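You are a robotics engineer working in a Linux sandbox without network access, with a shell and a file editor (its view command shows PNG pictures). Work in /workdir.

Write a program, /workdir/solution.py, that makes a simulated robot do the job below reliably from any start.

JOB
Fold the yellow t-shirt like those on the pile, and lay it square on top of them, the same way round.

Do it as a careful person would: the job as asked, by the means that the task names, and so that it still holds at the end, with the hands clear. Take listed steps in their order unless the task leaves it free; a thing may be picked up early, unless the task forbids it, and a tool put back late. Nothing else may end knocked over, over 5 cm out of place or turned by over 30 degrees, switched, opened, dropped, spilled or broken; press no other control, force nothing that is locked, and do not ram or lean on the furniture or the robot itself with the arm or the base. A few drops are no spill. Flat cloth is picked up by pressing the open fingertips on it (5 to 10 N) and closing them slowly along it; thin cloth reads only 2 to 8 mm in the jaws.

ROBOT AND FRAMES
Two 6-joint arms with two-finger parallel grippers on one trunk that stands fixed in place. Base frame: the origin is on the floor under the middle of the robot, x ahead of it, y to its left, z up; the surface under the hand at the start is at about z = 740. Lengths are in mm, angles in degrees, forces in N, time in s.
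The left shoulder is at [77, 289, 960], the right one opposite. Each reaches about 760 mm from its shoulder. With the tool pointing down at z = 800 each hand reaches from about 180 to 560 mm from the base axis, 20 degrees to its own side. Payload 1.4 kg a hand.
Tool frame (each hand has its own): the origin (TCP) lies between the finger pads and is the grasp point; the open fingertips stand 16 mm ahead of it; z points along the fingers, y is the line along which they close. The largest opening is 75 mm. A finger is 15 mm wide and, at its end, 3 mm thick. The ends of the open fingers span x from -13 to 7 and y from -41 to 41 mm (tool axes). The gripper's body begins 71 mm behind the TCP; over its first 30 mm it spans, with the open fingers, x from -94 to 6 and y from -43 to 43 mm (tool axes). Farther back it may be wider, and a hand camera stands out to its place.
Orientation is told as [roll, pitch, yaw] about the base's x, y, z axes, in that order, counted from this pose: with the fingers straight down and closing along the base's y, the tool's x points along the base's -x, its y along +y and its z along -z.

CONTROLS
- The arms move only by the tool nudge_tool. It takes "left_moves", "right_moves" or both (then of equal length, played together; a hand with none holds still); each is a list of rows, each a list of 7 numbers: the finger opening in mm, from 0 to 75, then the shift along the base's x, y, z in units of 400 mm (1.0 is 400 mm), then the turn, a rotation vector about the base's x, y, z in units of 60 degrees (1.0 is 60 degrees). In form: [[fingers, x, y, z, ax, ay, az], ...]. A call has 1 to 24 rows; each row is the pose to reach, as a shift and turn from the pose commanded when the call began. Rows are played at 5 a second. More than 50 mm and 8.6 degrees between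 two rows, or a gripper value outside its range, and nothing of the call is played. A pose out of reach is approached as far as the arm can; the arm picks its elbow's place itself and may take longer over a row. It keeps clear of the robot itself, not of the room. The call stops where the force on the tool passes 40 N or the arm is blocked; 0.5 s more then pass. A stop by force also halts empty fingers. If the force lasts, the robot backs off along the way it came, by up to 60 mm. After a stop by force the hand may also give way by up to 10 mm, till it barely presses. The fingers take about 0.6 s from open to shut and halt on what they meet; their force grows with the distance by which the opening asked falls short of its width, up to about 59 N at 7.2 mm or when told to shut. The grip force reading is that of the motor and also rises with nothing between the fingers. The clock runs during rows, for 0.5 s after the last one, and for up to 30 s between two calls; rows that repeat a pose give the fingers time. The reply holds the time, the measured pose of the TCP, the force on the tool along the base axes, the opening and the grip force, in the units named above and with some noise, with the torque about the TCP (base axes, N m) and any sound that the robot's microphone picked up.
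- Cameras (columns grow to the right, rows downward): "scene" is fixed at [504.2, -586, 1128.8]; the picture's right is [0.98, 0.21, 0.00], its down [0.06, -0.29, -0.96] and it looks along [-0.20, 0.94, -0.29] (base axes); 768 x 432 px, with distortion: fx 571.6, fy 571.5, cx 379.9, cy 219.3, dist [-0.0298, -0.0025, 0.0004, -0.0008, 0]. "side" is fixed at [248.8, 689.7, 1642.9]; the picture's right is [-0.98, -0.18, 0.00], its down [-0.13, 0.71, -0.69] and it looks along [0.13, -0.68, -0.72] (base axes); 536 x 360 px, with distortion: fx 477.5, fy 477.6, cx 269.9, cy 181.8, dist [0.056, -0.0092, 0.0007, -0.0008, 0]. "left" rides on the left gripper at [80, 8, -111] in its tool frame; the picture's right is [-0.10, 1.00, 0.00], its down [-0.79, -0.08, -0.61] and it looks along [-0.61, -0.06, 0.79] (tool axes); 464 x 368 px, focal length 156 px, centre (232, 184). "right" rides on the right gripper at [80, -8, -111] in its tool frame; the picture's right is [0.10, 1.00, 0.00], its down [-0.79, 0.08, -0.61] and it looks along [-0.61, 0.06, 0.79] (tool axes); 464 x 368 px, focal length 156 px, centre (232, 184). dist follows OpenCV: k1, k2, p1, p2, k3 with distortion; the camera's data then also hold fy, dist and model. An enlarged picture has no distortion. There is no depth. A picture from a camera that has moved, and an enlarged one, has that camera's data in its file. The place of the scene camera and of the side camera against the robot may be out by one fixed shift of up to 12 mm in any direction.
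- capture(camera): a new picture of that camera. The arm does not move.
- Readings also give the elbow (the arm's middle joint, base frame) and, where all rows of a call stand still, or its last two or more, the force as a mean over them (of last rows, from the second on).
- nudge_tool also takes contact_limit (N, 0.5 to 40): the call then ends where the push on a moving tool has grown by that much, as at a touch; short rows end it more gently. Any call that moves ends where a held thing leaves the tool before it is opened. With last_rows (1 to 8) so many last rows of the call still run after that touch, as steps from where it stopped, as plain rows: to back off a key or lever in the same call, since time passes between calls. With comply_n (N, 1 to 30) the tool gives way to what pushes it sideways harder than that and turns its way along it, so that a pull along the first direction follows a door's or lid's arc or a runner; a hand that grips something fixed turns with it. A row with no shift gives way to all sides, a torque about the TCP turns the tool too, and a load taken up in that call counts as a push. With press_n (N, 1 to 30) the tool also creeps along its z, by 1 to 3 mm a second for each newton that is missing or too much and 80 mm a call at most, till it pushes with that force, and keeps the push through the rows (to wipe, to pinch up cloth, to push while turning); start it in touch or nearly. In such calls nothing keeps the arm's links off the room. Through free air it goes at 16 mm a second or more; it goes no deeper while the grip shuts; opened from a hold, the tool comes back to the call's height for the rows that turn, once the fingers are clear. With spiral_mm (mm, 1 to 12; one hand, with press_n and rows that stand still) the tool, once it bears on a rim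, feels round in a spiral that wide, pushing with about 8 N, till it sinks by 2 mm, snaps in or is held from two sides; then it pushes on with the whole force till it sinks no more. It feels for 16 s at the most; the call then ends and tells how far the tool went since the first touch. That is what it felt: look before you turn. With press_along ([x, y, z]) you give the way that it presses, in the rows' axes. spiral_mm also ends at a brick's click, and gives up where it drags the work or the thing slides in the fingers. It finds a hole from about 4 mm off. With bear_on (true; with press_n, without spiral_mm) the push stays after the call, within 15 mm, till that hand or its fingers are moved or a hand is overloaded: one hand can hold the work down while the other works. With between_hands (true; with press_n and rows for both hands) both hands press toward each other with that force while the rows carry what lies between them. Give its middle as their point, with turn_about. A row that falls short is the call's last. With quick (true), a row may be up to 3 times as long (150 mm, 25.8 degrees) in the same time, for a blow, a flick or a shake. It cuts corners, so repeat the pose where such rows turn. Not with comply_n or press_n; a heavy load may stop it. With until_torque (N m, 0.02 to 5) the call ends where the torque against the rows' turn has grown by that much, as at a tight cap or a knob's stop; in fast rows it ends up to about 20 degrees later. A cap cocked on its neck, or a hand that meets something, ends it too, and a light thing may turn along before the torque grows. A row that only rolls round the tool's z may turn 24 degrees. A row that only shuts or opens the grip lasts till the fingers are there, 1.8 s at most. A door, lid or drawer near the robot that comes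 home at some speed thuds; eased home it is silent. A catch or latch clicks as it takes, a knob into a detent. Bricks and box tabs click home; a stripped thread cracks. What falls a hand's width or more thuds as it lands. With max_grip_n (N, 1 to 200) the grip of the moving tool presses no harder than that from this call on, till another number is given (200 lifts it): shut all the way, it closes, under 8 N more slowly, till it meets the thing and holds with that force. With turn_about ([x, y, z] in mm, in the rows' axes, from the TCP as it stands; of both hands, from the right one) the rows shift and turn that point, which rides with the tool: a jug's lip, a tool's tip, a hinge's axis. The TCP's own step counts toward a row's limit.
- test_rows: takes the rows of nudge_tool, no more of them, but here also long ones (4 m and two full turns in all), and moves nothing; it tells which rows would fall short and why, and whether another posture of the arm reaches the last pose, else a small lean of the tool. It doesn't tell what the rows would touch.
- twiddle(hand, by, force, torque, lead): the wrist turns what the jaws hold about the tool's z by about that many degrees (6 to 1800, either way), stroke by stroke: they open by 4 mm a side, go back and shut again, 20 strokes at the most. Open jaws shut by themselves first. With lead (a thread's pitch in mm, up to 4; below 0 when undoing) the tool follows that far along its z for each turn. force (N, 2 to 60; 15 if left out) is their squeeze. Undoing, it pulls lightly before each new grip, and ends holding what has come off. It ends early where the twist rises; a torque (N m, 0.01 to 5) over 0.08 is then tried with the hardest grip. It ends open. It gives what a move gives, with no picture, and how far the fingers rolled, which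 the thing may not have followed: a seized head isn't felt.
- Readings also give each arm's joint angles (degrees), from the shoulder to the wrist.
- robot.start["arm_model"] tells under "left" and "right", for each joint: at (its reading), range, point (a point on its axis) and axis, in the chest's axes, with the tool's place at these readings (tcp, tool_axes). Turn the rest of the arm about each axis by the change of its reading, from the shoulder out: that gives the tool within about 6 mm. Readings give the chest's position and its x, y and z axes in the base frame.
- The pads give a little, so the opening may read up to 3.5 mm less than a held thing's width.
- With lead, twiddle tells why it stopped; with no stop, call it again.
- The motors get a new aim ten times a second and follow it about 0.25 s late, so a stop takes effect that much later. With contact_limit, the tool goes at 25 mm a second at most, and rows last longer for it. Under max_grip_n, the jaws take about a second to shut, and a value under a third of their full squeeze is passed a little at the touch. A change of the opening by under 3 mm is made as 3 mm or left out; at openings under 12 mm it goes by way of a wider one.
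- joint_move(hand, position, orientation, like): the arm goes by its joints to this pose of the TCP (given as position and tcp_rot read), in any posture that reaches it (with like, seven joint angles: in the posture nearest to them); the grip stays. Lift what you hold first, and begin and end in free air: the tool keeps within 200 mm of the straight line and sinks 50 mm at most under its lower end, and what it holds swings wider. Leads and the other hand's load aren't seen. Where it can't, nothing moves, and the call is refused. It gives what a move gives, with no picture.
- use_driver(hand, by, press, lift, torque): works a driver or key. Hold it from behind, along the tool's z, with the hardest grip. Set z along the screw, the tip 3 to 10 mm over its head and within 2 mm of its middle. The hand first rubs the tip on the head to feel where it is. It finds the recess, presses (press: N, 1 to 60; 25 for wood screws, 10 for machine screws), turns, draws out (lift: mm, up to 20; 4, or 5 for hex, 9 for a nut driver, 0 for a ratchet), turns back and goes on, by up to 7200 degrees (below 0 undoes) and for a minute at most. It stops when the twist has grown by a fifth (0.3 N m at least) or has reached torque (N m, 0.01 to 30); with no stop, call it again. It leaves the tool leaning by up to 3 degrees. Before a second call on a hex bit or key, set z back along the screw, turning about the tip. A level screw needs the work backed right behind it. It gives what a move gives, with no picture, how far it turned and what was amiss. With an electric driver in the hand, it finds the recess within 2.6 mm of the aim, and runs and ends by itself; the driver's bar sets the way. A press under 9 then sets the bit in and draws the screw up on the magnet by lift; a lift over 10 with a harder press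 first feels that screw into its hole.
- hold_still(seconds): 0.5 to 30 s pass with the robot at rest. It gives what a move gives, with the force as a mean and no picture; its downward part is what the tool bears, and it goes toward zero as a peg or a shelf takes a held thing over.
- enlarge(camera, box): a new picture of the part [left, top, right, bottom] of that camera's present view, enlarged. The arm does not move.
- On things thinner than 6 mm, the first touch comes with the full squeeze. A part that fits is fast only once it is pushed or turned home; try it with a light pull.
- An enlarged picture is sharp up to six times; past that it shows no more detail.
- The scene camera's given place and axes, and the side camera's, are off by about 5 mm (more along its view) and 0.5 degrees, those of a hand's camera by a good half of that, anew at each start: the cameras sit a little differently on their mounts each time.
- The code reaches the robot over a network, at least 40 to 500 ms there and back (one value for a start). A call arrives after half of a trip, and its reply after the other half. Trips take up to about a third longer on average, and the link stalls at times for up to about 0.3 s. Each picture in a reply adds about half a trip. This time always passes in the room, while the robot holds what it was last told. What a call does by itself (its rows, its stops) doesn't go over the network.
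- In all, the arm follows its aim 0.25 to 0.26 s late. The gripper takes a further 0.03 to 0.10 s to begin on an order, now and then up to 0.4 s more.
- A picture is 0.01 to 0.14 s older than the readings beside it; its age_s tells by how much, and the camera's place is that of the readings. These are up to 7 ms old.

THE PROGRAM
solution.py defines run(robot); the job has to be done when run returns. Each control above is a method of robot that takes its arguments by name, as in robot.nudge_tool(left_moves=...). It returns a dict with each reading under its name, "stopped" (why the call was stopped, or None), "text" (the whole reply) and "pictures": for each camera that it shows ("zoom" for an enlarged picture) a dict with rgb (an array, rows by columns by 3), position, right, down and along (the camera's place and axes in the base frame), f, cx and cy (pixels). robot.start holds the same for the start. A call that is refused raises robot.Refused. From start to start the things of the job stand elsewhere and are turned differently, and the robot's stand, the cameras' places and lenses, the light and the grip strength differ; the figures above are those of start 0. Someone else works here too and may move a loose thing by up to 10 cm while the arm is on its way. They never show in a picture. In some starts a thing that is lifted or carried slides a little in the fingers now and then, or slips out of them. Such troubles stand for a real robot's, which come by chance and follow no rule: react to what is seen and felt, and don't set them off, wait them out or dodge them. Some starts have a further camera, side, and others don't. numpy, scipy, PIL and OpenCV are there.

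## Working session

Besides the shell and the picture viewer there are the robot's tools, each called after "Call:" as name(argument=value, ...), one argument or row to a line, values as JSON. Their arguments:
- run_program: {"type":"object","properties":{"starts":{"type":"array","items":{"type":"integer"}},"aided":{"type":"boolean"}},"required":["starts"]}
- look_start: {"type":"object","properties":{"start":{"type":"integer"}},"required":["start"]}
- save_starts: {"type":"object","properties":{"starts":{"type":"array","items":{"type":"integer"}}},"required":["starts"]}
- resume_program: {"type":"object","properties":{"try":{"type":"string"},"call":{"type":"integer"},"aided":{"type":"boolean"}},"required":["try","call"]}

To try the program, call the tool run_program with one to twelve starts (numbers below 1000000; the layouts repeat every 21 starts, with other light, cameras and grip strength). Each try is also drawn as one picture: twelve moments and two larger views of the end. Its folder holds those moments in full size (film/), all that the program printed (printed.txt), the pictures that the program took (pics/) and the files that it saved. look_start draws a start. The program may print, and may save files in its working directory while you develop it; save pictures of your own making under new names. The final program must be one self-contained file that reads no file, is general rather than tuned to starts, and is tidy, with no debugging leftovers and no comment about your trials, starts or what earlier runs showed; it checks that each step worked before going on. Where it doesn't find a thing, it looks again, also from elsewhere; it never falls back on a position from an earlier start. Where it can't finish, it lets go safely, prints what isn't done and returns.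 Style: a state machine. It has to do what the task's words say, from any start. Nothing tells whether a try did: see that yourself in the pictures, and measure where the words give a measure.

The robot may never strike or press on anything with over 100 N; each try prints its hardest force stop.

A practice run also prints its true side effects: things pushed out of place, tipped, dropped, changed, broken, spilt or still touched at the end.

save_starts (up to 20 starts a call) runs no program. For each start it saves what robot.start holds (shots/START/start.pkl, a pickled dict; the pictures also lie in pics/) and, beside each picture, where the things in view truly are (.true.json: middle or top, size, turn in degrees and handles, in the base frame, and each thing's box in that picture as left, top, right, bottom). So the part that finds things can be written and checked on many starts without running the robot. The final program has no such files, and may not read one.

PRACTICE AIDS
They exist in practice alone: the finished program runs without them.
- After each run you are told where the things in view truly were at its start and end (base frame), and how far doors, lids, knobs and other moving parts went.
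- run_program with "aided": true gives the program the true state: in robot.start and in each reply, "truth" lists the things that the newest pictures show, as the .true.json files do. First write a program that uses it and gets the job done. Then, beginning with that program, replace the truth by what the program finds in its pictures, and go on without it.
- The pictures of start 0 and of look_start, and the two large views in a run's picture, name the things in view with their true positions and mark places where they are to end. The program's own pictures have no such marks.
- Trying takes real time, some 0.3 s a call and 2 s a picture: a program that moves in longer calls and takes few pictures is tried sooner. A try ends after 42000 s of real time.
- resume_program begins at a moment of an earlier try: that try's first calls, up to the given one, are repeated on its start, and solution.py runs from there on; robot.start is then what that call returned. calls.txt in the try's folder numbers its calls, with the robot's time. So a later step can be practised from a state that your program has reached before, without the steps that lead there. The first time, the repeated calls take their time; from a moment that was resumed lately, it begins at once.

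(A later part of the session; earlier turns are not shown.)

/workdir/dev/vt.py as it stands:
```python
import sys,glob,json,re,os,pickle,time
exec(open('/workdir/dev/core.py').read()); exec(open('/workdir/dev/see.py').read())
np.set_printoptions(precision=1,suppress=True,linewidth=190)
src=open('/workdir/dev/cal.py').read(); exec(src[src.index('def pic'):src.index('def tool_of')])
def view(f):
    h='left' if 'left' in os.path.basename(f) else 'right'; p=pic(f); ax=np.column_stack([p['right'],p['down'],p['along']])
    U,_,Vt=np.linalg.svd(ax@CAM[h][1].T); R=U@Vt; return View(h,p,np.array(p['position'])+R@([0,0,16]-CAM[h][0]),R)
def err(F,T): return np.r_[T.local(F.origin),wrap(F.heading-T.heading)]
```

```bash
cd /workdir; cat dev/see.py
```

```text
# ------------------------------------------------------------------ shapes

class Pattern:
    """A flat shape's outline and printed dots in its own frame (ahead = toward the collar)."""

    def __init__(self, name, half_outline, dots, height, enough, fit_to=("outline", "dots"), firm=(np.inf, np.inf)):
        self.name, self.enough, self.fit_to = name, enough, fit_to
        half = np.array(half_outline, float)
        self.outline = np.vstack([half, half[::-1] * [1, -1]])
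        self.dots, self.height, self.firm = np.array(dots, float), height, firm
        self.radius = np.linalg.norm(half, axis=1).max()

    def to_outline(self, points):
        """Distance to the outline, negative inside."""
        sides = np.roll(self.outline, -1, 0) - self.outline
        rel = points[:, None] - self.outline
        along = np.clip((rel * sides).sum(-1) / np.maximum((sides * sides).sum(-1), 1e-9), 0, 1)
        distance = np.linalg.norm(rel - along[..., None] * sides, axis=-1).min(1)
        spans = (rel[..., 1] > 0) != (rel[..., 1] > sides[:, 1])
        ahead = (rel[..., 0] * sides[:, 1] - rel[..., 1] * sides[:, 0]) * sides[:, 1] < 0
        return np.where((spans & ahead).sum(1) % 2, -distance, distance)

    def to_dots(self, points):
        return (np.linalg.norm(points[:, None] - self.dots[:, :2], axis=-1) - self.dots[:, 2]).min(1)

    def distance(self, points):
        """Distance to the yellow part, negative inside."""
        distances = {"outline": self.to_outline(points), "dots": -self.to_dots(points)}
        return np.max([distances[part] for part in self.fit_to], axis=0)

    def expected(self, points):
        """+1 where the shape is yellow, below 0 on its dots and just outside it."""
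        outside = self.to_outline(points)
        dots = self.to_dots(points)
        return np.where(dots < 0, -4.0, np.where(outside < 0, 1.0 + 2 * (dots < 12), -1.0 * (outside < 30)))

    def covers(self, frame, places):
        """Which of a grid of places lie under or right beside the shape."""
        return self.to_outline(frame.local(places).reshape(-1, 2)).reshape(places.shape[:-1]) < 12

    def keeps_shape(self, points):
        """Which points lie in the part that does not crumple."""
        return np.all(np.abs(points) < self.firm, axis=1)


FOLD_AT = 218.0
SHIRT_EDGE = np.array([[0, 166.3], [262, 165.3], [247, 203.7], [336, 260], [391, 165.7], [432, 64.6],
                       [442, 55.6], [431.5, 31], [428.3, 0]])
SHIRT_DOTS = np.array([[279.7, 24.2, 33.3], [305.7, -23.6, 23.7], [258.4, -32.8, 15.0], [331.6, 15.4, 11.7]])
HALF_LENGTH = (442 - FOLD_AT) / 2
HALVED_EDGE = np.vstack([[FOLD_AT, 166], [262, 166], [300, 215], [345, 215], SHIRT_EDGE[4:]])
PILE_HALF = np.array([114.5, 94.5])
PILE_EDGE = [[-116, 0], [-113, 70], [-101, 88], [84, 91], [95, 61], [105, 51], [97, 27], [94, 0]]
STACK_EDGE = [[-115, 0], [-115, 70], [-108, 92], [88, 92], [100, 61], [109, 52], [102, 27], [99, 0]]
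FLAT = Pattern("shirt", SHIRT_EDGE - [FOLD_AT, 0], SHIRT_DOTS - [FOLD_AT, 0, 0], 3.0, 0.8)
HALVED = Pattern("halved shirt", HALVED_EDGE - [FOLD_AT + HALF_LENGTH, 0], SHIRT_DOTS - [FOLD_AT + HALF_LENGTH, 0, 0],
                 12.0, 0.5, firm=[150, 115])
PILE = Pattern("pile", PILE_EDGE, SHIRT_DOTS - [332.5, -1.5, 0], 33.0, 0.8)
STACK = Pattern("pile", STACK_EDGE, HALVED.dots, 55.0, 0.35, fit_to=["outline"])
PRINT = Pattern("print", STACK_EDGE, HALVED.dots, 66.0, 0.5, fit_to=["dots"])


# ------------------------------------------------------------------ vision

class View:
    """A hand camera's picture, sorted into yellow cloth, the robot's dark parts and the rest."""

    def __init__(self, hand, picture, tip, rot):
        self.hand, self.tip, self.wrist = hand, tip, wrist_axes(hand, tip, rot)
        self.position = np.array(picture["position"], float)
        self.axes = np.column_stack([picture["right"], picture["down"], picture["along"]])
        self.focal, self.centre = picture["f"], np.array([picture["cx"], picture["cy"]]) - 0.5
        rgb = cv2.GaussianBlur(np.asarray(picture["rgb"], np.float32), (0, 0), 0.7)
        red, green, blue = np.moveaxis(rgb, -1, 0)
        tint, light = np.minimum(red, 1.2 * green) - blue, rgb.max(-1)
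        core = ndimage.binary_opening((tint > 0.42 * light + 6) & (green > 0.62 * red))
        high, low = ndimage.maximum_filter(tint * core, 7), np.minimum(ndimage.minimum_filter(tint, 7), 0)
        self.tint = (tint - low) / np.maximum(high - low, 1) * ndimage.binary_dilation(core, iterations=3)
        self.yellow = core | (self.tint > 0.5)
        usual = np.median(light[core]) if core.any() else 120.0
        self.dark = ndimage.binary_dilation((light < 0.45 * usual) & ~self.yellow, iterations=2)

    def camera(self, offsets, error=np.zeros(6)):
        """Place and axes of the camera, given the wrist's offsets and this picture's own error."""
        turn = Rotation.from_rotvec(self.wrist @ offsets + error[:3], degrees=True).as_matrix()
        return self.tip + turn @ (self.position - self.tip) + error[3:6], turn @ self.axes

    def ground(self, camera, pixels, height):
        position, turn = camera
        rays = np.column_stack([(pixels - self.centre) / self.focal, np.ones(len(pixels))]) @ turn.T
        return position[:2] + rays[:, :2] * (TABLE + height - position[2]) / np.minimum(rays[:, 2:], -0.05)

    def evidence(self, camera, xy, height):
        """For a grid of places: +1 where the picture shows yellow, -1 where it does not, 0 where it cannot tell."""
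        position, turn = camera
        local = (np.dstack([xy, np.full(xy.shape[:2], TABLE + height)]) - position) @ turn
        pixels = np.clip(self.centre + self.focal * local[..., :2] / np.maximum(local[..., 2:], 1e-3), -9, 9999)
        picture = np.where(self.yellow, 1, np.where(self.dark, 0, -1)).astype(np.float32)
        return cv2.remap(picture, pixels.astype(np.float32), None, cv2.INTER_LINEAR)

    def border(self):
        """Pixels, to a fraction, where the cloth ends on something other than the robot, and the way out of it."""
        points, slopes = [], [ndimage.gaussian_filter(self.tint, 1.0, order) for order in ((0, 1), (1, 0))]
        for down, right in ((1, 0), (0, 1)):
            rows, cols = np.nonzero(np.diff(self.yellow, axis=right))
            a, b = self.tint[rows, cols], self.tint[rows + down, cols + right]
            good = ((a > 0.5) != (b > 0.5)) & ~self.dark[rows, cols] & ~self.dark[rows + down, cols + right]
            rows, cols, part = rows[good], cols[good], (0.5 - a[good]) / (b - a)[good]
            points.append(np.column_stack([cols + part * right, rows + part * down] + [-s[rows, cols] for s in slopes]))
        return np.hsplit(np.vstack(points), 2)


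def grid(first, second):
    return np.dstack(np.meshgrid(first, second, indexing="ij"))


def descend(residuals, x, rounds):
    """Gauss-Newton steps; returns the solution and the Jacobian there."""
    for _ in range(rounds):
        r = residuals(x)
        jacobian = np.array([residuals(x + step) - r for step in 0.02 * np.eye(len(x))]).T / 0.02
        x = x - np.linalg.lstsq(jacobian, r, rcond=None)[0]
    return x, jacobian


class Eyes:
    """Finds the shapes in the hand cameras' pictures and learns how far each wrist is off its readings."""

    CELL = 6.0
    TABLE_GRID = grid(np.arange(0, 1000, CELL), np.arange(-850, 750, CELL))
    PICTURE_ERROR = np.array([0.5, 0.5, 0.5, 3.0, 3.0, 4.0, 0.4])  # turn, shift, blur of the edges

    def __init__(self):
        self.offsets, self.certainty = np.zeros(6), np.eye(6) / 3.0

    @staticmethod
    def of_hand(offsets, hand):
        return offsets.reshape(2, 3)[HANDS.index(hand)]

    def camera(self, view):
        return view.camera(self.of_hand(self.offsets, view.hand))

    def search(self, views, pattern, guess=None, covered=None):
        """The pose at which the pattern suits any one of the pictures best, and how well (1 at most)."""
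        reach = np.ceil((pattern.radius + 30) / self.CELL)
        cells = grid(*2 * [np.arange(-reach, reach + 1) * self.CELL])
        maps = [v.evidence(self.camera(v), self.TABLE_GRID, pattern.height) for v in views]
        if covered is not None:
            maps = [np.where(covered(self.TABLE_GRID), np.minimum(m, 0), m) for m in maps]
        best = None, -1.0
        for heading in np.arange(-180, 180, 8) if guess is None else guess.heading + np.arange(-48, 49, 4):
            stencil = pattern.expected(Frame(np.zeros(2), heading).local(cells).reshape(-1, 2))
            stencil = (stencil / np.abs(stencil).sum()).reshape(cells.shape[:2]).astype(np.float32)
            for evidence in maps:
                scores = cv2.filter2D(evidence, -1, stencil, borderType=cv2.BORDER_CONSTANT)
                if scores.max() > best[1]:
                    best = Frame(self.TABLE_GRID.reshape(-1, 2)[scores.argmax()], float(heading)), scores.max()
        return best

    def fit(self, views, pattern, frame):
        """Fits the pattern to the cloth's edges; returns its pose and the share of edge points that agree."""
        borders = [v.border() for v in views]

        def places(x, i, pixels):
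            camera = views[i].camera(self.of_hand(x[3:9], views[i].hand), x[9 + 7 * i:])
            return Frame(x[:2], x[2]).local(views[i].ground(camera, pixels, pattern.height))

        def choose(x, i, gate):
            pixels, outward = borders[i]
            local = places(x, i, pixels)
            close = np.flatnonzero((np.abs(pattern.distance(local)) < gate) & pattern.keeps_shape(local))
            close = close[::len(close) // 250 + 1]
            miss, *beside = (pattern.distance(places(x, i, pixels[close] + d)) for d in ([0, 0], [0.3, 0], [0, 0.3]))
            rise = (np.array(beside) - miss).T / 0.3
            per_pixel = np.maximum(np.linalg.norm(rise, axis=1), 0.7)
            alike = (rise * outward[close]).sum(1) > 0.6 * per_pixel * np.linalg.norm(outward[close], axis=1)
            weight = 0.8 * alike / np.sqrt(1 + (miss / np.maximum(gate / 5, 0.5 * per_pixel)) ** 2)
            return pixels[close], per_pixel, weight

        def residuals(x):
            edges = [weight * (pattern.distance(places(x, i, pixels)) / per_pixel - x[15 + 7 * i])
                     for i, (pixels, per_pixel, weight) in enumerate(chosen)]
            return np.concatenate(edges + [(x[:3] - start[:3]) / 100, self.certainty @ (x[3:9] - self.offsets),
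                                           (x[9:].reshape(-1, 7) / self.PICTURE_ERROR).ravel()])

        x = start = np.r_[frame.origin, frame.heading, self.offsets, np.zeros(7 * len(views))]
        for gate in (40, 35, 30, 25, 18, 12, 8, 8):
            chosen = [choose(x, i, gate) for i in range(len(views))]
            x, jacobian = descend(residuals, x, 1)
        misses = np.concatenate([pattern.distance(places(x, i, choose(x, i, 25)[0])) for i in range(len(views))])
        agreement = np.mean(np.abs(misses) < 5) if len(misses) > 60 else 0.0
        if pattern is FLAT and agreement > pattern.enough:
            spread = np.linalg.inv(jacobian.T @ jacobian)[3:9, 3:9]
            self.offsets, self.certainty = x[3:9], np.linalg.cholesky(np.linalg.inv(spread)).T
        return Frame(x[:2], wrap(x[2])), agreement

    def overhang(self, view, frame):
        """How far yellow cloth stands out beyond a pile that lies at this frame."""
        cells = grid(*2 * [np.arange(-200.0, 201.0, 2.0)])
        yellow = view.evidence(self.camera(view), frame.at(cells[..., 0], cells[..., 1]), STACK.height) > 0
        return (np.abs(cells) - PILE_HALF).max(-1)[ndimage.binary_opening(yellow, iterations=2)].max(initial=-99)
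```

```bash
cd /workdir; cat dev/plan.py
```

```text
# ------------------------------------------------------------ hand postures

class Unfinished(Exception):
    """The job cannot go on."""


def clear(poses, room=3.0, gap=30.0, trunk=25.0):
    """Whether the hands can take these poses without meeting a joint limit, the trunk or each other."""
    if any(joint_room(h, p.tip, p.rot) < room for h, p in poses.items()):
        return False
    balls = [body_balls(h, p.tip, p.rot) for h, p in poses.items()]
    return min(map(crossbar_gap, balls)) > trunk and (len(balls) < 2 or arms_gap(*balls) > gap)


def reaching(hand, tip, rot, gap, push=0.0):
    return Pose(tip, in_reach(hand, tip, rot), gap, push)


def raised(hand, pose, height):
    return reaching(hand, pose.tip + height * UP, pose.rot, pose.gap)


def level(hand, tip, yaw, gap, forward=0.0):
    """The reachable pose nearest to this yaw and lean that has both fingertips equally low."""
    options = [(turn, more) for turn in range(-48, 49, 4) for more in range(0, 45, 4)]
    for turn, more in sorted(options, key=lambda o: 2 * o[0] ** 2 + o[1] ** 2):
        if joint_room(hand, tip, facing(yaw + turn, forward + more)) >= 4:
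            return Pose(tip, facing(yaw + turn, forward + more), gap)
    raise Unfinished("the cloth is out of reach")


def overlooking(hand, xy, swing=0.0):
    """A pose from which the hand's camera looks down on a place."""
    yaw = heading_of(xy - SHOULDER[hand][:2]) + swing
    return reaching(hand, above(xy - 25 * axes(yaw)[0], 260), facing(yaw), 75.0)


# ------------------------------------------------------- pushing the pile

PUSH_HEIGHT = 14.0
PILE_CORNERS = PILE_HALF * np.array([[1, 1], [1, -1], [-1, -1], [-1, 1]])


@dataclass(frozen=True)
class Push:
    """A push square to one side of the pile, or astride a corner, which takes it along an arc."""
    start: Frame
    direction: float
    chord: float
    turn: float

    def frame(self, t):
        way = axes(self.start.heading + self.direction + self.turn * t / 2)[0]
        part = t * np.sinc(self.turn * t / 360) / np.sinc(self.turn / 360)
        return Frame(self.start.origin + way * self.chord * part, self.start.heading + self.turn * t)

    def pose(self, t, back=0.0):
        """The straight edges of the right hand's fingers at the lower shirt, leaning in under it where they can."""
        side = Frame(self.frame(t).origin, self.frame(t).heading + self.direction)
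        corners = side.local(self.frame(t).at(*PILE_CORNERS.T))
        ahead, left = corners[corners[:, 0].argmin()]
        if self.direction % 90:
            tip = above(side.at(ahead + 32 - back, left), PUSH_HEIGHT)
        else:
            tip = above(side.at(ahead - 5 - back, np.clip(-100 * self.turn / self.chord, -35, 35)), PUSH_HEIGHT)
        poses = (Pose(tip, facing(side.heading + 180, -lean), 75.0) for lean in (12, 6, 0, -5) + (-10, -15) * (back > 0))
        return next((p for p in poses if clear({"right": p}, room=5)), None)

    def path(self, near_edge, steps):
        """Poses from before the touch to after it; None if the hand or the pile cannot go that way."""
        if min(self.frame(t).at(*PILE_CORNERS.T)[:, 0].min() for t in (0.35, 0.7, 1)) < near_edge:
            return None
        stations = [(0, 56 if self.direction % 90 else 40)] + [(t, 0) for t in np.linspace(0, 1, steps + 1)] + [(1, 22)]
        poses = list(takewhile(bool, (self.pose(t, back) for t, back in stations)))
        return poses if len(poses) == len(stations) else None


def shortest(direction, turn):
    """The shortest push that turns the pile so far without the fingers slipping."""
    return np.maximum(20, np.abs(np.radians(turn)) * np.where(direction % 90 > 0, 160, 115))


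def push_pairs(start, goal):
    """Ways to the goal by one or two pushes, the best first, each with its cost."""
    sides, needed = np.array([0.0, 90, 180, 270, 315]), wrap(goal.heading - start.heading)
    side1, side2, turn1, chord1, short = (g.ravel() for g in np.meshgrid(
        sides, np.r_[sides, np.nan], np.arange(-80, 81, 8.0), np.arange(20, 330, 10.0), [0, -8, 8, -20, 20]))
    single = np.isnan(side2)
    turn2 = np.where(single, 0, needed - turn1 - short)
    rest = goal.origin - start.origin - (axes(start.heading + side1 + turn1 / 2)[0] * chord1).T
    way2 = axes(start.heading + turn1 + np.nan_to_num(side2) + turn2 / 2)[0].T
    chord2 = np.where(single, 0, np.maximum((rest * way2).sum(1), shortest(side2, turn2)))
    cost = (np.hypot(np.linalg.norm(rest - way2 * chord2[:, None], axis=1) / 10, (needed - turn1 - turn2) / 5)
            + 1.5 * ~single + (chord1 + chord2) / 200)
    possible = (chord1 >= shortest(side1, turn1)) & (np.abs(turn2) <= 80) & ~(single & (short != 0))
    for i in np.flatnonzero(possible)[np.argsort(cost[possible])]:
        first = Push(start, side1[i], chord1[i], turn1[i])
        yield cost[i], [first] if single[i] else [first, Push(first.frame(1), side2[i], chord2[i], turn2[i])]


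def next_push(start, goal):
    """The first push of the best way that the hand can make, and its path."""
    staying = np.hypot(np.linalg.norm(goal.origin - start.origin) / 10, wrap(goal.heading - start.heading) / 5)
    near_edge = min(185, goal.at(*PILE_CORNERS.T)[:, 0].min() - 15)
    possible = {}
    for cost, (first, *others) in islice(push_pairs(start, goal), 6000):
        if cost > staying:
            break
        key = first.direction, first.chord, first.turn
        if key not in possible:
            possible[key] = first.path(near_edge, 2)
        if possible[key] and all(push.path(near_edge, 2) for push in others) and (path := first.path(near_edge, 8)):
            return first, path
    raise Unfinished("found no way to push the pile")


# ------------------------------------------------------------------ folding

HALVING_PLACE = Frame(np.array([428.0, 243.0]), -52.0)   # where the fold line is laid, collar ahead
FOLDING_PLACE = Frame(np.array([428.0, -196.0]), -67.0)  # where both hands reach all of the pile
PILE_TOP = 42.0
HALVING_GRIP = 145.0
BROOM = 20.0
GRIP_MIDDLE, GRIP_SPREAD = -13.0, 79.0
SIDE_GRIP = -88.0
TURN_AT = 108.0, 162.0
END_AT = -76.0
LEAD = 25.0, 12.0, 2.0
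END_LEAN = 15.0


def middle_grips(shirt):
    """Where the open shirt is pinched: on its fold line, near either side."""
    return {h: level(h, above(shirt.at(0, SIDE[h] * HALVING_GRIP), 2), shirt.heading + 90, 40.0) for h in HANDS}


def side_grips(halved):
    """Where the halved shirt is pinched: at either end of the line that becomes its right edge."""
    return {h: level(h, above(halved.at(GRIP_MIDDLE - SIDE[h] * GRIP_SPREAD, SIDE_GRIP), 4), halved.heading + yaw, 56.0, 18)
            for h, yaw in zip(HANDS, (0, 180))}


def astride(line, spread, height, lean):
    """Both hands on the fold line of the open shirt, closed, leaning toward its collar."""
    rot = leaned(facing(line.heading + 90), axes(line.heading)[0], lean)
    return {h: reaching(h, above(line.at(0, SIDE[h] * spread), height), rot, 0.0) for h in HANDS}


def face_to_face(line, spread, height, lean, gap=0.0):
    """Both hands along a line, the left one behind, with their wrists as far apart as they need to be."""
    for apart in range(12, 40, 2):
        rots = {"left": facing(line.heading, apart), "right": facing(line.heading + 180, apart)}
        poses = {h: reaching(h, above(line.at(-SIDE[h] * spread, 0), height),
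                             leaned(rots[h], axes(line.heading)[1], lean), gap) for h in HANDS}
        if clear(poses, gap=34):
            break
    return poses


def halving(shirt, spread):
    """Lifts the shirt by its middle, turns it and sets it down backward, so that the hem ends under the collar."""
    top = HALVING_PLACE.shifted(240 + BROOM)
    lift = [(shirt, height, 0) for height in (40, 130, 245)]
    swing = [(shirt.toward(top, t), 248, 15 * t) for t in (0.25, 0.5, 0.75, 1)]
    lay = [(HALVING_PLACE.shifted(ahead), height, lean)
           for ahead, height, lean in ((200 + BROOM, 205, 22), (110 + BROOM / 2, 110, 22), (30, 35, 14), (0, 12, 8))]
    return [[astride(line, spread, height, lean) for line, height, lean in leg] for leg in (lift, swing, lay)]


def hoisting(line, base, spread):
    """Lifts the halved shirt by its right side till it hangs free."""
    return [face_to_face(line.shifted(0, left), spread, base + height, lean)
            for left, height, lean in ((12, 40, 0), (37, 130, 5), (47, 230, 12), (52, 365, 25))]


def hanging_at(pile):
    """The line of the hands when the hanging sleeve is about to touch the pile."""
    return pile.shifted(GRIP_MIDDLE + LEAD[0], TURN_AT[0] + TURN_AT[1] - 375)


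def bringing(line, pile, spread):
    """Takes the hanging shirt over the pile."""
    return [face_to_face(line.shifted(0, 52).toward(hanging_at(pile), t), spread, height, 25)
            for t, height in ((0.15, 412), (0.5, 415), (0.8, 412), (1, PILE_TOP + 365))]


def laying(pile, spread):
    """Down to the left, which lays the left side on the pile, then down to the right, which folds the front over it."""
    (turn, low), first = TURN_AT, hanging_at(pile)
    out = [(pile.local(first.origin)[1] + (turn - pile.local(first.origin)[1]) * t, 365 + (low - 365) * t, lead, 25 - 3 * t)
           for t, lead in ((0.5, LEAD[0]), (1, LEAD[1]))]
    back = [(turn + (END_AT - turn) * t, low + (12 - low) * t + bow, LEAD[1] + (LEAD[2] - LEAD[1]) * t, lean)
            for t, bow, lean in ((0.15, 12, 18), (0.5, 12, 15), (0.8, 2, END_LEAN), (1, 0, END_LEAN))]
    return [[face_to_face(pile.shifted(GRIP_MIDDLE + lead, left), spread, PILE_TOP + height, lean)
             for left, height, lead, lean in leg] for leg in (out, back)]


def drawing(start, goal):
    """Open fingertips in the middle of the pile's top."""
    turn = wrap(goal.heading - start.heading)
    return [{"right": level("right", above(start.toward(goal, t).origin, PILE_TOP), turn * (t - 0.5), 75.0)}
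            for t in np.linspace(0, 1, 7)]


def turning(start, goal):
    """Closed fingertips far apart on the pile's top."""
    turn, stations = wrap(goal.heading - start.heading), []
    for t in np.linspace(0, 1, 7):
        line = Frame(start.toward(goal, t).origin, 90 + turn * (t - 0.5))
        tips = {h: above(line.at(SIDE[h] * 76, 0), PILE_TOP) for h in HANDS}
        stations.append({h: reaching(h, tip, leaned(facing(heading_of(tip - SHOULDER[h])), line.origin - tip[:2], 12), 0.0)
                         for h, tip in tips.items()})
    return stations


def sliding(pile):
    """The hands' paths for the next move of the bare pile toward the folding place, and where it takes the pile."""
    distance = np.linalg.norm(pile.origin - FOLDING_PLACE.origin)
    if distance < 50:
        return by_hand(turning(pile, FOLDING_PLACE)), FOLDING_PLACE
    most = np.degrees(distance / 200)
    goal = Frame(FOLDING_PLACE.origin, pile.heading + np.clip(wrap(FOLDING_PLACE.heading - pile.heading), -most, most))
    return by_hand(drawing(pile, goal)), goal


def route(hand, start, goal, height):
    """Up to the height, across by the joints and down to the goal."""
    ends = [raised(hand, p, max(TABLE + height - p.tip[2], 0)) for p in (start, goal)]
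    first, last = (joints_for(hand, p.tip, p.rot) for p in ends)
    return [Pose(*links(hand, first + (last - first) * t)[3:], start.gap + (goal.gap - start.gap) * t)
            for t in np.linspace(0, 1, 7)] + [goal]


def by_hand(stations):
    return {h: [station[h] for station in stations] for h in stations[0]}
```

```bash
cd /workdir; cat dev/job.py; cat dev/dbg.py; cat dev/e10.py; cat dev/mk.sh
```

```text
# ----------------------------------------------------------------- the job

class Job:
    """Each state does one step, checks it and returns the next state."""

    PARKED = {h: Pose(above([330, SIDE[h] * 330], 240), facing(0), 75.0) for h in HANDS}

    def __init__(self, robot):
        self.robot, self.arms, self.eyes = robot, Arms(robot), Eyes()
        self.shirt = self.halved = self.grip_line = self.pile = self.home = None
        self.pile_moved = self.laid = False
        self.trail, self.attempts, self.undone = [], Counter(), []

    def run(self):
        state = self.survey
        while state:
            try:
                state = state()
            except (Halted, Unfinished, self.robot.Refused) as trouble:
                state = self.recover(state, trouble)
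        for step in self.undone:
            print("Not done:", step)

    def recover(self, state, trouble):
        """Sets down what is held and frees the hands; then tries the step anew, or gives it up and tidies."""
        with suppress(Halted, self.robot.Refused):
            self.set_down()
        with suppress(Halted, self.robot.Refused):
            self.let_go([h for h in HANDS if self.arms.pose[h].tip[2] < TABLE + 120], 30)
        self.attempts["recover"] += 1
        if not isinstance(trouble, Unfinished) and self.attempts["recover"] <= 6:
            return {self.halve: self.survey, self.fold_onto_pile: self.grip_halved}.get(state, state)
        self.undone.append(f"{state.__name__.replace('_', ' ')} ({trouble})")
        if state == self.park:
            return None
        return self.return_pile if self.pile_moved and state != self.return_pile else self.park

    def attempt(self, step, most):
        self.attempts[step] += 1
        if self.attempts[step] > most:
            raise Unfinished(f"could not {step}")
        return self.attempts[step]

    # ---- seeing

    def view(self, hand, reply):
        return View(hand, reply["pictures"][hand], self.arms.tip(hand), self.arms.rot(hand))

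    def look(self, *hands):
        return [self.view(hand, self.robot.capture(camera=hand)) for hand in hands]

    def locate(self, pattern, views, guess=None, covered=None):
        """The pattern's pose in these pictures, or None."""
        frame, score = self.eyes.search(views, pattern, guess, covered)
        if score < 0.3:
            return None
        frame, agreement = self.eyes.fit(views, pattern, frame)
        self.arms.offsets = {h: self.eyes.of_hand(self.eyes.offsets, h) for h in HANDS}
        return frame if agreement > pattern.enough else None

    def find(self, pattern, hand, guess, covered=None):
        """Looks down on the thing, and from other places if it is not where it was expected; gives pose and picture."""
        for shift, swing in (([0, 0], 0), ([0, 0], 30), ([-60, -90], 0), ([-60, 90], 0)):
            self.travel({h: overlooking(h, guess.origin + shift, swing) if h == hand else self.PARKED[h] for h in HANDS})
            views = self.look(hand)
            frame = self.locate(pattern, views, guess, covered)
            if frame:
                return frame, views
        raise Unfinished(f"could not find the {pattern.name}")

    def find_pile(self):
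        self.pile, views = self.find(STACK if self.laid else PILE, "right", self.pile, self.under_halved)
        return views

    def under_halved(self, places):
        return HALVED.covers(self.halved, places) & (not self.laid)

    # ---- moving

    def travel(self, goals, height=130.0):
        """Takes the hands to their goals through free air, one after the other if they would meet."""
        goals = {h: goal for h, goal in goals.items() if not self.arms.pose[h].same_as(goal)}
        if not goals:
            return
        for lift in (0, 60, 120):
            routes = {h: route(h, self.arms.pose[h], goal, height + lift) for h, goal in goals.items()}
            for order in [[list(goals)]] + [[[h] for h in hands] for hands in permutations(goals)]:
                poses, free = dict(self.arms.pose), True
                for hands in order:
                    for k in range(8):
                        poses.update({h: routes[h][k] for h in hands})
                        free = free and clear(poses, room=-5, gap=18, trunk=12)
                if free:
                    for hands in order:
                        self.arms.move({h: routes[h] for h in hands}, step=45, turn=7.5, hold=1)
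                    return
        raise Unfinished("found no free way for the hands")

    def near_down(self, goals):
        """Lowers the fingertips to just above the goals; returns the shifts that make up for their misses."""
        self.arms.move({h: replace(p, tip=p.tip + 16 * UP) for h, p in goals.items()}, step=22, hold=1)
        return {h: (self.arms.pose[h].tip - self.arms.tip(h)) * 0.8 for h in goals}

    def press(self, goals, push):
        """Sets the fingertips on the goals and leans on them."""
        miss = self.near_down(goals)
        self.arms.move({h: [replace(p, tip=p.tip + miss[h] + height * UP, push=push * part)
                            for height, part in ((8, 0), (0, 0), (0, 0.5), (0, 1))] for h, p in goals.items()}, hold=1)

    def pinch(self, goals, least):
        """Gathers the cloth between the fingers; a hand that gets too little tries again, and if in vain both let go."""
        for push, wider in ((7, 0), (9, 10), (10, 18)):
            self.press({h: replace(p, gap=p.gap + wider) for h, p in goals.items()}, push)
            self.arms.move({h: self.arms.change(h, gap=0) for h in goals})
            self.arms.move({h: self.arms.change(h, push=0) for h in goals}, hold=1)
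            goals = {h: p for h, p in goals.items() if self.arms.opening(h) < least}
            if not goals:
                return True
            self.let_go(goals, 30)
        self.let_go(HANDS, 30)
        return False

    def let_go(self, hands, gap):
        self.trail = []
        self.arms.move({h: self.arms.change(h, gap=max(gap, self.arms.pose[h].gap)) for h in hands})
        back = {h: self.arms.change(h, 5 * UP - 25 * self.arms.pose[h].rot[:, 2], push=0) for h in hands}
        self.arms.move({h: [back[h], raised(h, back[h], 35)] for h in hands}, step=25)

    def spread(self):
        """Half the distance between the hands that keeps the held cloth taut."""
        return np.linalg.norm(self.arms.tip("left") - self.arms.tip("right")) / 2 + 4

    def carry(self, stations, step):
        """Takes the held cloth through the stations and makes sure that both hands still have it."""
        self.trail = (self.trail or [dict(self.arms.pose)]) + stations
        self.arms.move(by_hand(stations), step=step)
        if min(map(self.arms.opening, HANDS)) < 1.2:
            raise Halted("the shirt slipped out of a hand")

    def set_down(self):
        """Takes held cloth back the way it came."""
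        if self.trail:
            reached = np.argmin([np.linalg.norm(s["left"].tip - self.arms.tip("left")) for s in self.trail])
            self.arms.move(by_hand(self.trail[reached::-1]), step=22)
            self.let_go(HANDS, 26)

    # ---- states

    def survey(self):
        count = self.attempt("find the open shirt and the pile", 4)
        views = [self.view(h, self.robot.start) for h in HANDS] if count == 1 else []
        ahead, left = [(380, 40), (340, -100), (400, 120), (380, 0)][count - 1]
        self.travel({h: reaching(h, above([ahead, left + SIDE[h] * 120], 290), facing(0, 12), 75.0) for h in HANDS})
        views += self.look(*HANDS)
        self.shirt = self.locate(FLAT, views)
        if self.shirt is None:
            return self.survey
        pile, score = self.eyes.search(views, PILE, None, lambda places: FLAT.covers(self.shirt, places))
        self.pile = pile if score > 0.45 else self.pile
        return self.grip_shirt if self.pile else self.survey

    def grip_shirt(self):
        self.attempt("pick up the shirt", 5)
        expected = self.shirt
        self.travel({h: raised(h, p, 55) for h, p in middle_grips(expected).items()})
        self.shirt = self.locate(FLAT, self.look(*HANDS), expected)
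        if self.shirt is None:
            return self.survey
        if not self.shirt.near(expected, 20, 5):
            return self.grip_shirt
        return self.halve if self.pinch(middle_grips(self.shirt), 2.0) else self.grip_shirt

    def halve(self):
        for stations, step in zip(halving(self.shirt, self.spread()), (25, 22, 18)):
            self.carry(stations, step)
        self.let_go(HANDS, 26)
        self.halved = HALVING_PLACE.shifted(HALF_LENGTH - 8)
        return self.draw_pile

    def draw_pile(self):
        views = self.find_pile()
        if self.pile.near(FOLDING_PLACE, 22, 9):
            return self.grip_halved
        self.attempt("bring the pile within reach of both hands", 6)
        expected = self.pile
        self.travel({h: raised(h, path[0], 60) for h, path in sliding(expected)[0].items()})
        seen = self.locate(PILE, self.look("right"), expected, self.under_halved)
        if seen and not seen.near(expected, 20, 8):
            self.pile = seen
            return self.draw_pile
        if not self.pile_moved:
            self.home, self.pile_moved = self.pile, True
        paths, goal = sliding(expected)
        self.press({h: path[0] for h, path in paths.items()}, 6)
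        self.pile = expected.toward(goal, 0.5)
        self.arms.move({h: [replace(p, push=6) for p in path[1:]] for h, path in paths.items()}, step=18, turn=4, hold=1)
        self.pile = goal
        self.arms.move({h: [path[-1], raised(h, path[-1], 50)] for h, path in paths.items()}, step=25)
        return self.draw_pile

    def grip_halved(self):
        self.attempt("pick up the halved shirt", 5)
        expected, views = self.find(HALVED, "left", self.halved)
        self.travel({h: raised(h, p, 50) for h, p in side_grips(expected).items()})
        self.halved = self.locate(HALVED, views + self.look(*HANDS), expected) or expected
        self.grip_line = self.halved.shifted(GRIP_MIDDLE, SIDE_GRIP)
        return self.fold_onto_pile if self.pinch(side_grips(self.halved), 3.0) else self.grip_halved

    def fold_onto_pile(self):
        spread = self.spread()
        self.carry(hoisting(self.grip_line, 0, spread), 28)
        self.carry(bringing(self.grip_line, self.pile, spread), 25)
        self.look(*HANDS)
        for stations, step in zip(laying(self.pile, spread), (22, 16)):
            self.carry(stations, step)
        self.let_go(HANDS, 24)
        self.laid = True
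        return self.inspect

    def inspect(self):
        pile = self.pile
        views = self.find_pile()
        self.pile = pile
        return self.return_pile if self.pile_moved else self.park

    def return_pile(self):
        self.find_pile()
        if self.pile.near(self.home, 27, 16):
            return self.park
        self.attempt("put the pile back", 7)
        push, path = next_push(self.pile, self.home)
        self.travel({"right": raised("right", path[0], 85)})
        miss = self.near_down({"right": path[0]})["right"]
        path = [replace(p, tip=p.tip + miss * (k < 2)) for k, p in enumerate(path)]
        self.pile = push.frame(0.5)
        self.arms.move({"right": path[:-1]}, step=20, turn=6, hold=1)
        self.pile = push.frame(1)
        self.arms.move({"right": [path[-1], raised("right", path[-1], 85)]}, step=30)
        return self.return_pile

    def park(self):
        self.travel(self.PARKED)


def run(robot):
    Job(robot).run()
import time,pickle,traceback
np.set_printoptions(precision=0,suppress=True,linewidth=170)
T0=[time.time()]
def note(*a):
    with open('log.txt','a') as f: print(*a,file=f)
PILES=np.array([(457,-405),(476,-457),(332,-359),(376,-317),(360,-301),(550,-377),(316,-347),(428,-309),(451,-327),(427,-303),(432,-445),(538,-248),(451,-305),(383,-449),(449,-394),(482,-487),(342,-310),(463,-368),(407,-446),(473,-472),(442,-390)])
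def layout(robot):
    ts=sorted([t for t in robot.start['truth'] if t['name'].startswith('folded')],key=lambda t:t['centre'][2])
    return int(np.argmin(np.linalg.norm(PILES-ts[0]['centre'][:2],axis=1))) if ts else 0
def fs(F): return 'None' if F is None else '(%.0f %.0f %.0f)'%(*F.origin,F.heading)
def rel(F,T): return '(%.0f %.0f %.0f)'%(*T.local(F.origin),wrap(F.heading-T.heading))
class Spy:
    def __init__(s,robot): s.r=robot; s.start=robot.start; s.Refused=robot.Refused; s.truth=robot.start.get('truth',[]); s.n=0; s.pics=0
    def __getattr__(s,k):
        def call(**kw):
            r=getattr(s.r,k)(**kw); s.n+=1
            if k=='capture' and 'truth' in r: s.truth=r['truth']
            if k=='nudge_tool' and (r['stopped'] or 'out of reach' in r['text']): note('STOP',s.n,[l[:400] for l in r['text'].split('\n') if not l.startswith(('left_','right_','chest','time','truth'))],*[(h,r[h+'_position'],r[h+'_ft_force'],r[h+'_joint angles']) for h in HANDS if h+'_moves' in kw],len(list(kw.values())[0]))
            return r
        return call
class Debug(Job):
    def log(s,tag,hands=HANDS):
        A=s.arms; t=time.time(); L=A.reading
        note(f'- {tag} #{s.robot.n} t={L["time"]} w{t-T0[0]:.0f}',*[f"| {h[0]} {A.tip(h)} e{A.tip(h)-A.pose[h].tip} F{np.array(L.get(h+'_mean force',L[h+'_ft_force']))} g{A.opening(h)}" for h in hands]); T0[0]=t
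    def slabs(s,F):
        ts=sorted([t for t in s.robot.truth if t['name'].startswith('folded')],key=lambda t:t['centre'][2])
        return [Frame(np.array(t['centre'][:2]),F.heading+wrap(2*((t['yaw']+180)%180-90-F.heading))/2) for t in ts]
    def cloth(s):
        ts=[t for t in s.robot.truth if t['name']=='yellow t-shirt']; return ts[-1] if ts else None
    def locate(s,pattern,views,guess=None,covered=None):
        fit,search=s.eyes.fit,s.eyes.search; got=[]
        s.eyes.fit=lambda *a:(got.append(fit(*a)),got[-1])[1]; s.eyes.search=lambda *a:(got.append(search(*a)),got[-1])[1]
        F=Job.locate(s,pattern,views,guess,covered); s.eyes.fit,s.eyes.search=fit,search
        out=[f'see {pattern.name} #{s.robot.n}',fs(F),' '.join('%.2f'%g[1] for g in got)]
        if F and guess: out+=['moved',rel(F,guess)]
        t=s.cloth()
        if F and pattern in (PILE,STACK): out+=['true',*[rel(T,F) for T in s.slabs(F)]]
        if F and t and pattern in (FLAT,HALVED): out+=['corners',F.local(np.array(t['own_corners'])).ravel(),'neck',F.local(t['neck']),'top',t['top_z']]
        if pattern is FLAT: out+=[np.array2string(s.eyes.offsets,precision=1)]
        note(*out); return F
    def press(s,goals,push): Job.press(s,goals,push); s.log('pressed',goals)
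    def let_go(s,hands,gap): s.log('opening',hands); Job.let_go(s,hands,gap)
    def pinch(s,goals,least): r=Job.pinch(s,goals,least); s.log('pinched',goals); return r
    def recover(s,state,trouble):
        note('TROUBLE',state.__name__,repr(trouble)[:160],[f'{f.name}:{f.lineno}' for f in traceback.extract_tb(trouble.__traceback__)]); return Job.recover(s,state,trouble)
    def go(s):
        try: s.run()
        except Exception as e: note('FAILED',repr(e),[f'{f.name}:{f.lineno}' for f in traceback.extract_tb(e.__traceback__)])
    def plan_view(s,view,F,name,z=60):
        cells=grid(np.arange(175,-175,-1.),np.arange(175,-175,-1.)); pos,turn=s.eyes.camera(view)
        loc=(np.dstack([F.at(cells[...,0],cells[...,1]),np.full(cells.shape[:2],TABLE+z)])-pos)@turn
        o=cv2.remap(view.rgb,(view.centre+view.focal*loc[...,:2]/loc[...,2:]).astype(np.float32),None,cv2.INTER_CUBIC)[:,:,::-1]
        o=np.clip(o*1.2,0,255).astype(np.uint8).copy()
        for T in s.slabs(F)[-1:] or [F]: cv2.polylines(o,[(175-F.local(T.at(*PILE_CORNERS.T)))[:,::-1].round().astype(np.int32)],True,(255,120,0),1)
        cv2.imwrite(name+'.png',o)
    def view(s,hand,reply):
        v=Job.view(s,hand,reply); v.rgb=np.asarray(reply['pictures'][hand]['rgb'],np.uint8); return v
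def _named(n):
    def f(s): note('==',n); return getattr(Job,n)(s)
    f.__name__=n; return f
for _n in ('survey','grip_shirt','halve','draw_pile','grip_halved','fold_onto_pile','inspect','return_pile','park'): setattr(Debug,_n,_named(_n))
_next_push=next_push
def next_push(a,b):
    t=time.time(); r=_next_push(a,b); p=r and r[0]; note('push',p and f'{p.direction:.0f}/{p.chord:.0f}/{p.turn:.0f}','%.1fs'%(time.time()-t)); return r
#      lead        top hr  end lean pat
VAR={0:((10,5,2),108,162,-76,15,0),1:((25,12,2),108,162,-76,15,1),2:((40,20,2),108,162,-76,15,0),
     3:((10,5,2),108,162,-76,27,1),4:((25,12,2),108,162,-76,27,0),5:((40,20,2),108,162,-76,27,1),
     6:((25,25,2),100,170,-76,15,0),8:((25,0,2),100,170,-76,15,1),11:((25,12,2),115,150,-76,15,0),
     13:((25,12,2),100,170,-76,27,1),15:((25,12,2),95,162,-70,27,0),19:((25,12,2),108,162,-82,27,0)}
class Try(Debug):
    def outside(s):
        for c in ('scene','side'):
            if c in s.robot.start['pictures']: s.robot.capture(camera=c)
    def measure(s,name):
        pile=s.pile; v=s.find_pile(); seen=s.pile; s.pile=pile; t=s.cloth(); T=s.slabs(pile)[-1]
        R,a=s.eyes.fit(v,PRINT,seen); s.plan_view(v[0],pile,name)
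        note('ON',name,'pile err',rel(pile,T),'stack',rel(seen,T),'print',rel(R,T),'%.2f'%a,'over %.0f'%s.eyes.overhang(v[0],T),T.local(np.array(t['own_corners'])).ravel(),'neck',T.local(t['neck']),'centre',T.local(t['centre']),t['centre'][2],'top',t['top_z'])
        s.outside()
    def inspect(s):
        note('== inspect',fs(s.pile)); s.measure('fold')
        if s.pat:
            g=face_to_face(s.pile.shifted(-5,-68),70,PILE_TOP+10,0,60.0)
            s.travel({h:raised(h,p,70) for h,p in g.items()}); s.press(g,4)
            s.arms.move({h:[p,raised(h,p,70)] for h,p in g.items()},step=20); s.measure('patted')
        return s.return_pile
def run(robot):
    global LEAD,TURN_AT,END_AT,END_LEAN
    V=VAR[layout(robot)]; note(V); LEAD=V[0]; TURN_AT=V[1:3]; END_AT,END_LEAN=V[3:5]
    J=Try(Spy(robot)); J.pat=V[5]; J.go(); J.log('end')
    for T in J.slabs(J.pile)[-1:]: note('END',fs(T),rel(T,J.home or T))
#!/bin/sh
cat "$@" > /workdir/solution.py; python3 -m py_compile /workdir/solution.py; date
```

```bash
cd /workdir; ls runs | tail -30 | tr '\n' ' '; cat dev/lg.sh; cat dev/ol.py; cat dev/pv.py; cat dev/mo.py; ls runs/015_start113/pics | tr '\n' ' '; grep -E '^(==|see|ON)' runs/015_start113/log.txt | cut -c1-220
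```

```text
014_start11 014_start15 014_start16 014_start2 014_start20 014_start3 014_start4 014_start5 014_start7 014_start9 015_start105 015_start106 015_start107 015_start108 015_start109 015_start110 015_start111 015_start113 015_start116 015_start118 015_start120 015_start124 016_start0 016_start1 016_start11 016_start2 016_start20 016_start3 016_start4 016_start5 #!/bin/bash
# lg.sh run regex [width]
for d in $(ls -d /workdir/runs/$1_start* | sort -V); do [ -f $d/log.txt ] || continue; echo "## ${d##*start}"; grep -E "$2" $d/log.txt | cut -c1-${3:-230}; done
# offline helpers: views of a run by call number, with the eyes as the run had them
import re,os,glob,sys
exec(open('/workdir/dev/vt.py').read())
def pics(d):
    calls=[int(l.split()[0]) for l in open(d+'/calls.txt') if 'capture' in l]
    return dict(zip(calls,[f for f in sorted(glob.glob(d+'/pics/*.png')) if not os.path.basename(f).startswith('000')]))
def eyes_of(d):
    E=Eyes(); P=pics(d); L=open(d+'/log.txt').read()
    for k,m in enumerate(re.finditer(r'see shirt #(\d+) \((\S+) (\S+) (\S+)\)',L)):
        n,x,y,h=map(int,m.groups()); V=[view(P[n-1]),view(P[n])]+([view(d+f'/pics/000_{h}.png') for h in HANDS] if k==0 else [])
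        E.fit(V,FLAT,Frame(np.array([x,y],float),h))
    return E,P,L
def nums(s): return np.array([float(x) for x in re.findall(r'-?\d+\.?\d*',s)])
import cv2,glob,numpy as np,sys,os
# pv.py run cols names...
run,cols=sys.argv[1],int(sys.argv[2]); ims=[]
for d in sorted(glob.glob(f'/workdir/runs/{run}_start*'),key=lambda s:int(s.split('start')[-1])):
    for n in sys.argv[3:]:
        for f in sorted(glob.glob(f'{d}/{n}.png')):
            o=cv2.imread(f); cv2.putText(o,d.split('start')[-1]+' '+os.path.basename(f)[:-4]+' '+open(d+'/log.txt').readline()[:44].replace(' ','').strip(),(3,13),0,.42,(0,0,255),1); ims.append(o)
while len(ims)%cols: ims.append(ims[0]*0)
cv2.imwrite('/workdir/dev/t.png',np.vstack([np.hstack(ims[i:i+cols]) for i in range(0,len(ims),cols)]))
import cv2,glob,numpy as np,sys,re,os
# mo.py cols scale files...
cols,sc=int(sys.argv[1]),float(sys.argv[2]); ims=[]
for f in sys.argv[3:]:
    im=cv2.imread(f); im=cv2.resize(im,(int(464*sc),int(368*sc)),interpolation=cv2.INTER_AREA if sc<1 else cv2.INTER_CUBIC); im=np.clip(im*1.25,0,255).astype(np.uint8)
    cv2.putText(im,f.split('/')[-3][4:]+' '+os.path.basename(f)[:-4],(3,12),0,.42,(0,0,255),1); ims.append(im)
while len(ims)%cols: ims.append(ims[0]*0)
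cv2.imwrite('/workdir/dev/t.png',np.vstack([np.hstack(ims[i:i+cols]) for i in range(0,len(ims),cols)]))
000_left.json 000_left.png 000_right.json 000_right.png 000_scene.json 000_scene.png 000_side.json 000_side.png 002_left.json 002_left.png 003_right.json 003_right.png 006_left.json 006_left.png 007_right.json 007_right.png 022_right.json 022_right.png 024_right.json 024_right.png 032_right.json 032_right.png 034_right.json 034_right.png 043_right.json 043_right.png 045_left.json 045_left.png 048_left.json 048_left.png 049_right.json 049_right.png 058_left.json 058_left.png 060_right.json 060_right.png 068_right.json 068_right.png 069_scene.json 069_scene.png 070_side.json 070_side.png 071_right.json 071_right.png 080_right.json 080_right.png 088_right.json 088_right.png == survey
see shirt #3 (487 142 9) 0.87 1.00 corners [-213.  175. -222. -158.  122. -254.  135.  250.] neck [217.  -3.] top 748.0 [ 0.3 -0.4  2.6 -3.2  0.7  0.7]
== grip_shirt
see shirt #6 (493 145 9) 0.69 0.94 moved (6 2 -0) corners [-219.  172. -227. -161.  117. -256.  129.  248.] neck [211.  -5.] top 748.0 [ 0.3 -0.4  3.3 -3.1  0.6  1.2]
== halve
== draw_pile
see pile #17 (458 -330 4) 0.65 1.00 moved (-10 5 -0) true (-6 3 -5) (-5 -0 -3)
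see pile #19 (458 -325 2) 0.80 1.00 moved (1 5 -1) true (-7 -2 -3) (-5 -5 -1)
== draw_pile
see pile #25 (429 -203 -25) 0.74 1.00 moved (4 -5 10) true (-9 4 -5) (-4 -2 -3)
see pile #27 (426 -202 -28) 0.81 0.97 moved (-3 -0 -3) true (-7 4 -2) (-1 -2 0)
== draw_pile
see pile #33 (418 -198 -58) 0.77 0.99 moved (-2 -10 9) true (-9 -5 -4) (-4 -6 -2)
== grip_halved
see halved shirt #35 (485 157 -53) 0.49 1.00 moved (-1 -8 -1) corners [  60.  180.   50. -141.  -16. -167.   17.  200.] neck [99.  3.] top 771.0
see halved shirt #38 (480 163 -52) 0.65 0.85 moved (-8 -0 1) corners [  71.  178.   55. -142.  -12. -166.   29.  200.] neck [107.   1.] top 771.0
== fold_onto_pile
== inspect (418 -198 -58)
see pile #52 (417 -199 -58) 0.76 0.86 moved (1 -2 1) true (-9 -4 -4) (-5 -4 -2)
ON fold pile err (4 6 2) stack (5 4 2) print (11 19 1) 0.92 over 10 [ 64. -14.  87. -43.  34.  49.  39. -22.] neck [107.  14.] centre [-7. 10.] 795.0 top 818.0
== return_pile
see pile #55 (417 -199 -58) 0.76 0.83 moved (1 -2 0) true (-9 -4 -4) (-5 -4 -2)
== return_pile
see pile #62 (448 -371 -13) 0.67 0.84 moved (-8 14 -3) true (-12 -6 -6) (-2 -12 -2)
== return_pile
see pile #68 (454 -331 4) 0.74 0.67 moved (3 0 1) true (-11 -14 -8) (-4 -13 -1)
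== park
```

```bash
cd /workdir; d=runs/015_start113/pics; python3 dev/mo.py 3 0.9 $d/058_left.png $d/060_right.png $d/068_right.png $d/048_left.png $d/049_right.png $d/043_right.png; cat dev/vt.py | head -30
```

```text
import sys,glob,json,re,os,pickle,time
exec(open('/workdir/dev/core.py').read()); exec(open('/workdir/dev/see.py').read())
np.set_printoptions(precision=1,suppress=True,linewidth=190)
src=open('/workdir/dev/cal.py').read(); exec(src[src.index('def pic'):src.index('def tool_of')])
def view(f):
    h='left' if 'left' in os.path.basename(f) else 'right'; p=pic(f); ax=np.column_stack([p['right'],p['down'],p['along']])
    U,_,Vt=np.linalg.svd(ax@CAM[h][1].T); R=U@Vt; return View(h,p,np.array(p['position'])+R@([0,0,16]-CAM[h][0]),R)
def err(F,T): return np.r_[T.local(F.origin),wrap(F.heading-T.heading)]
```

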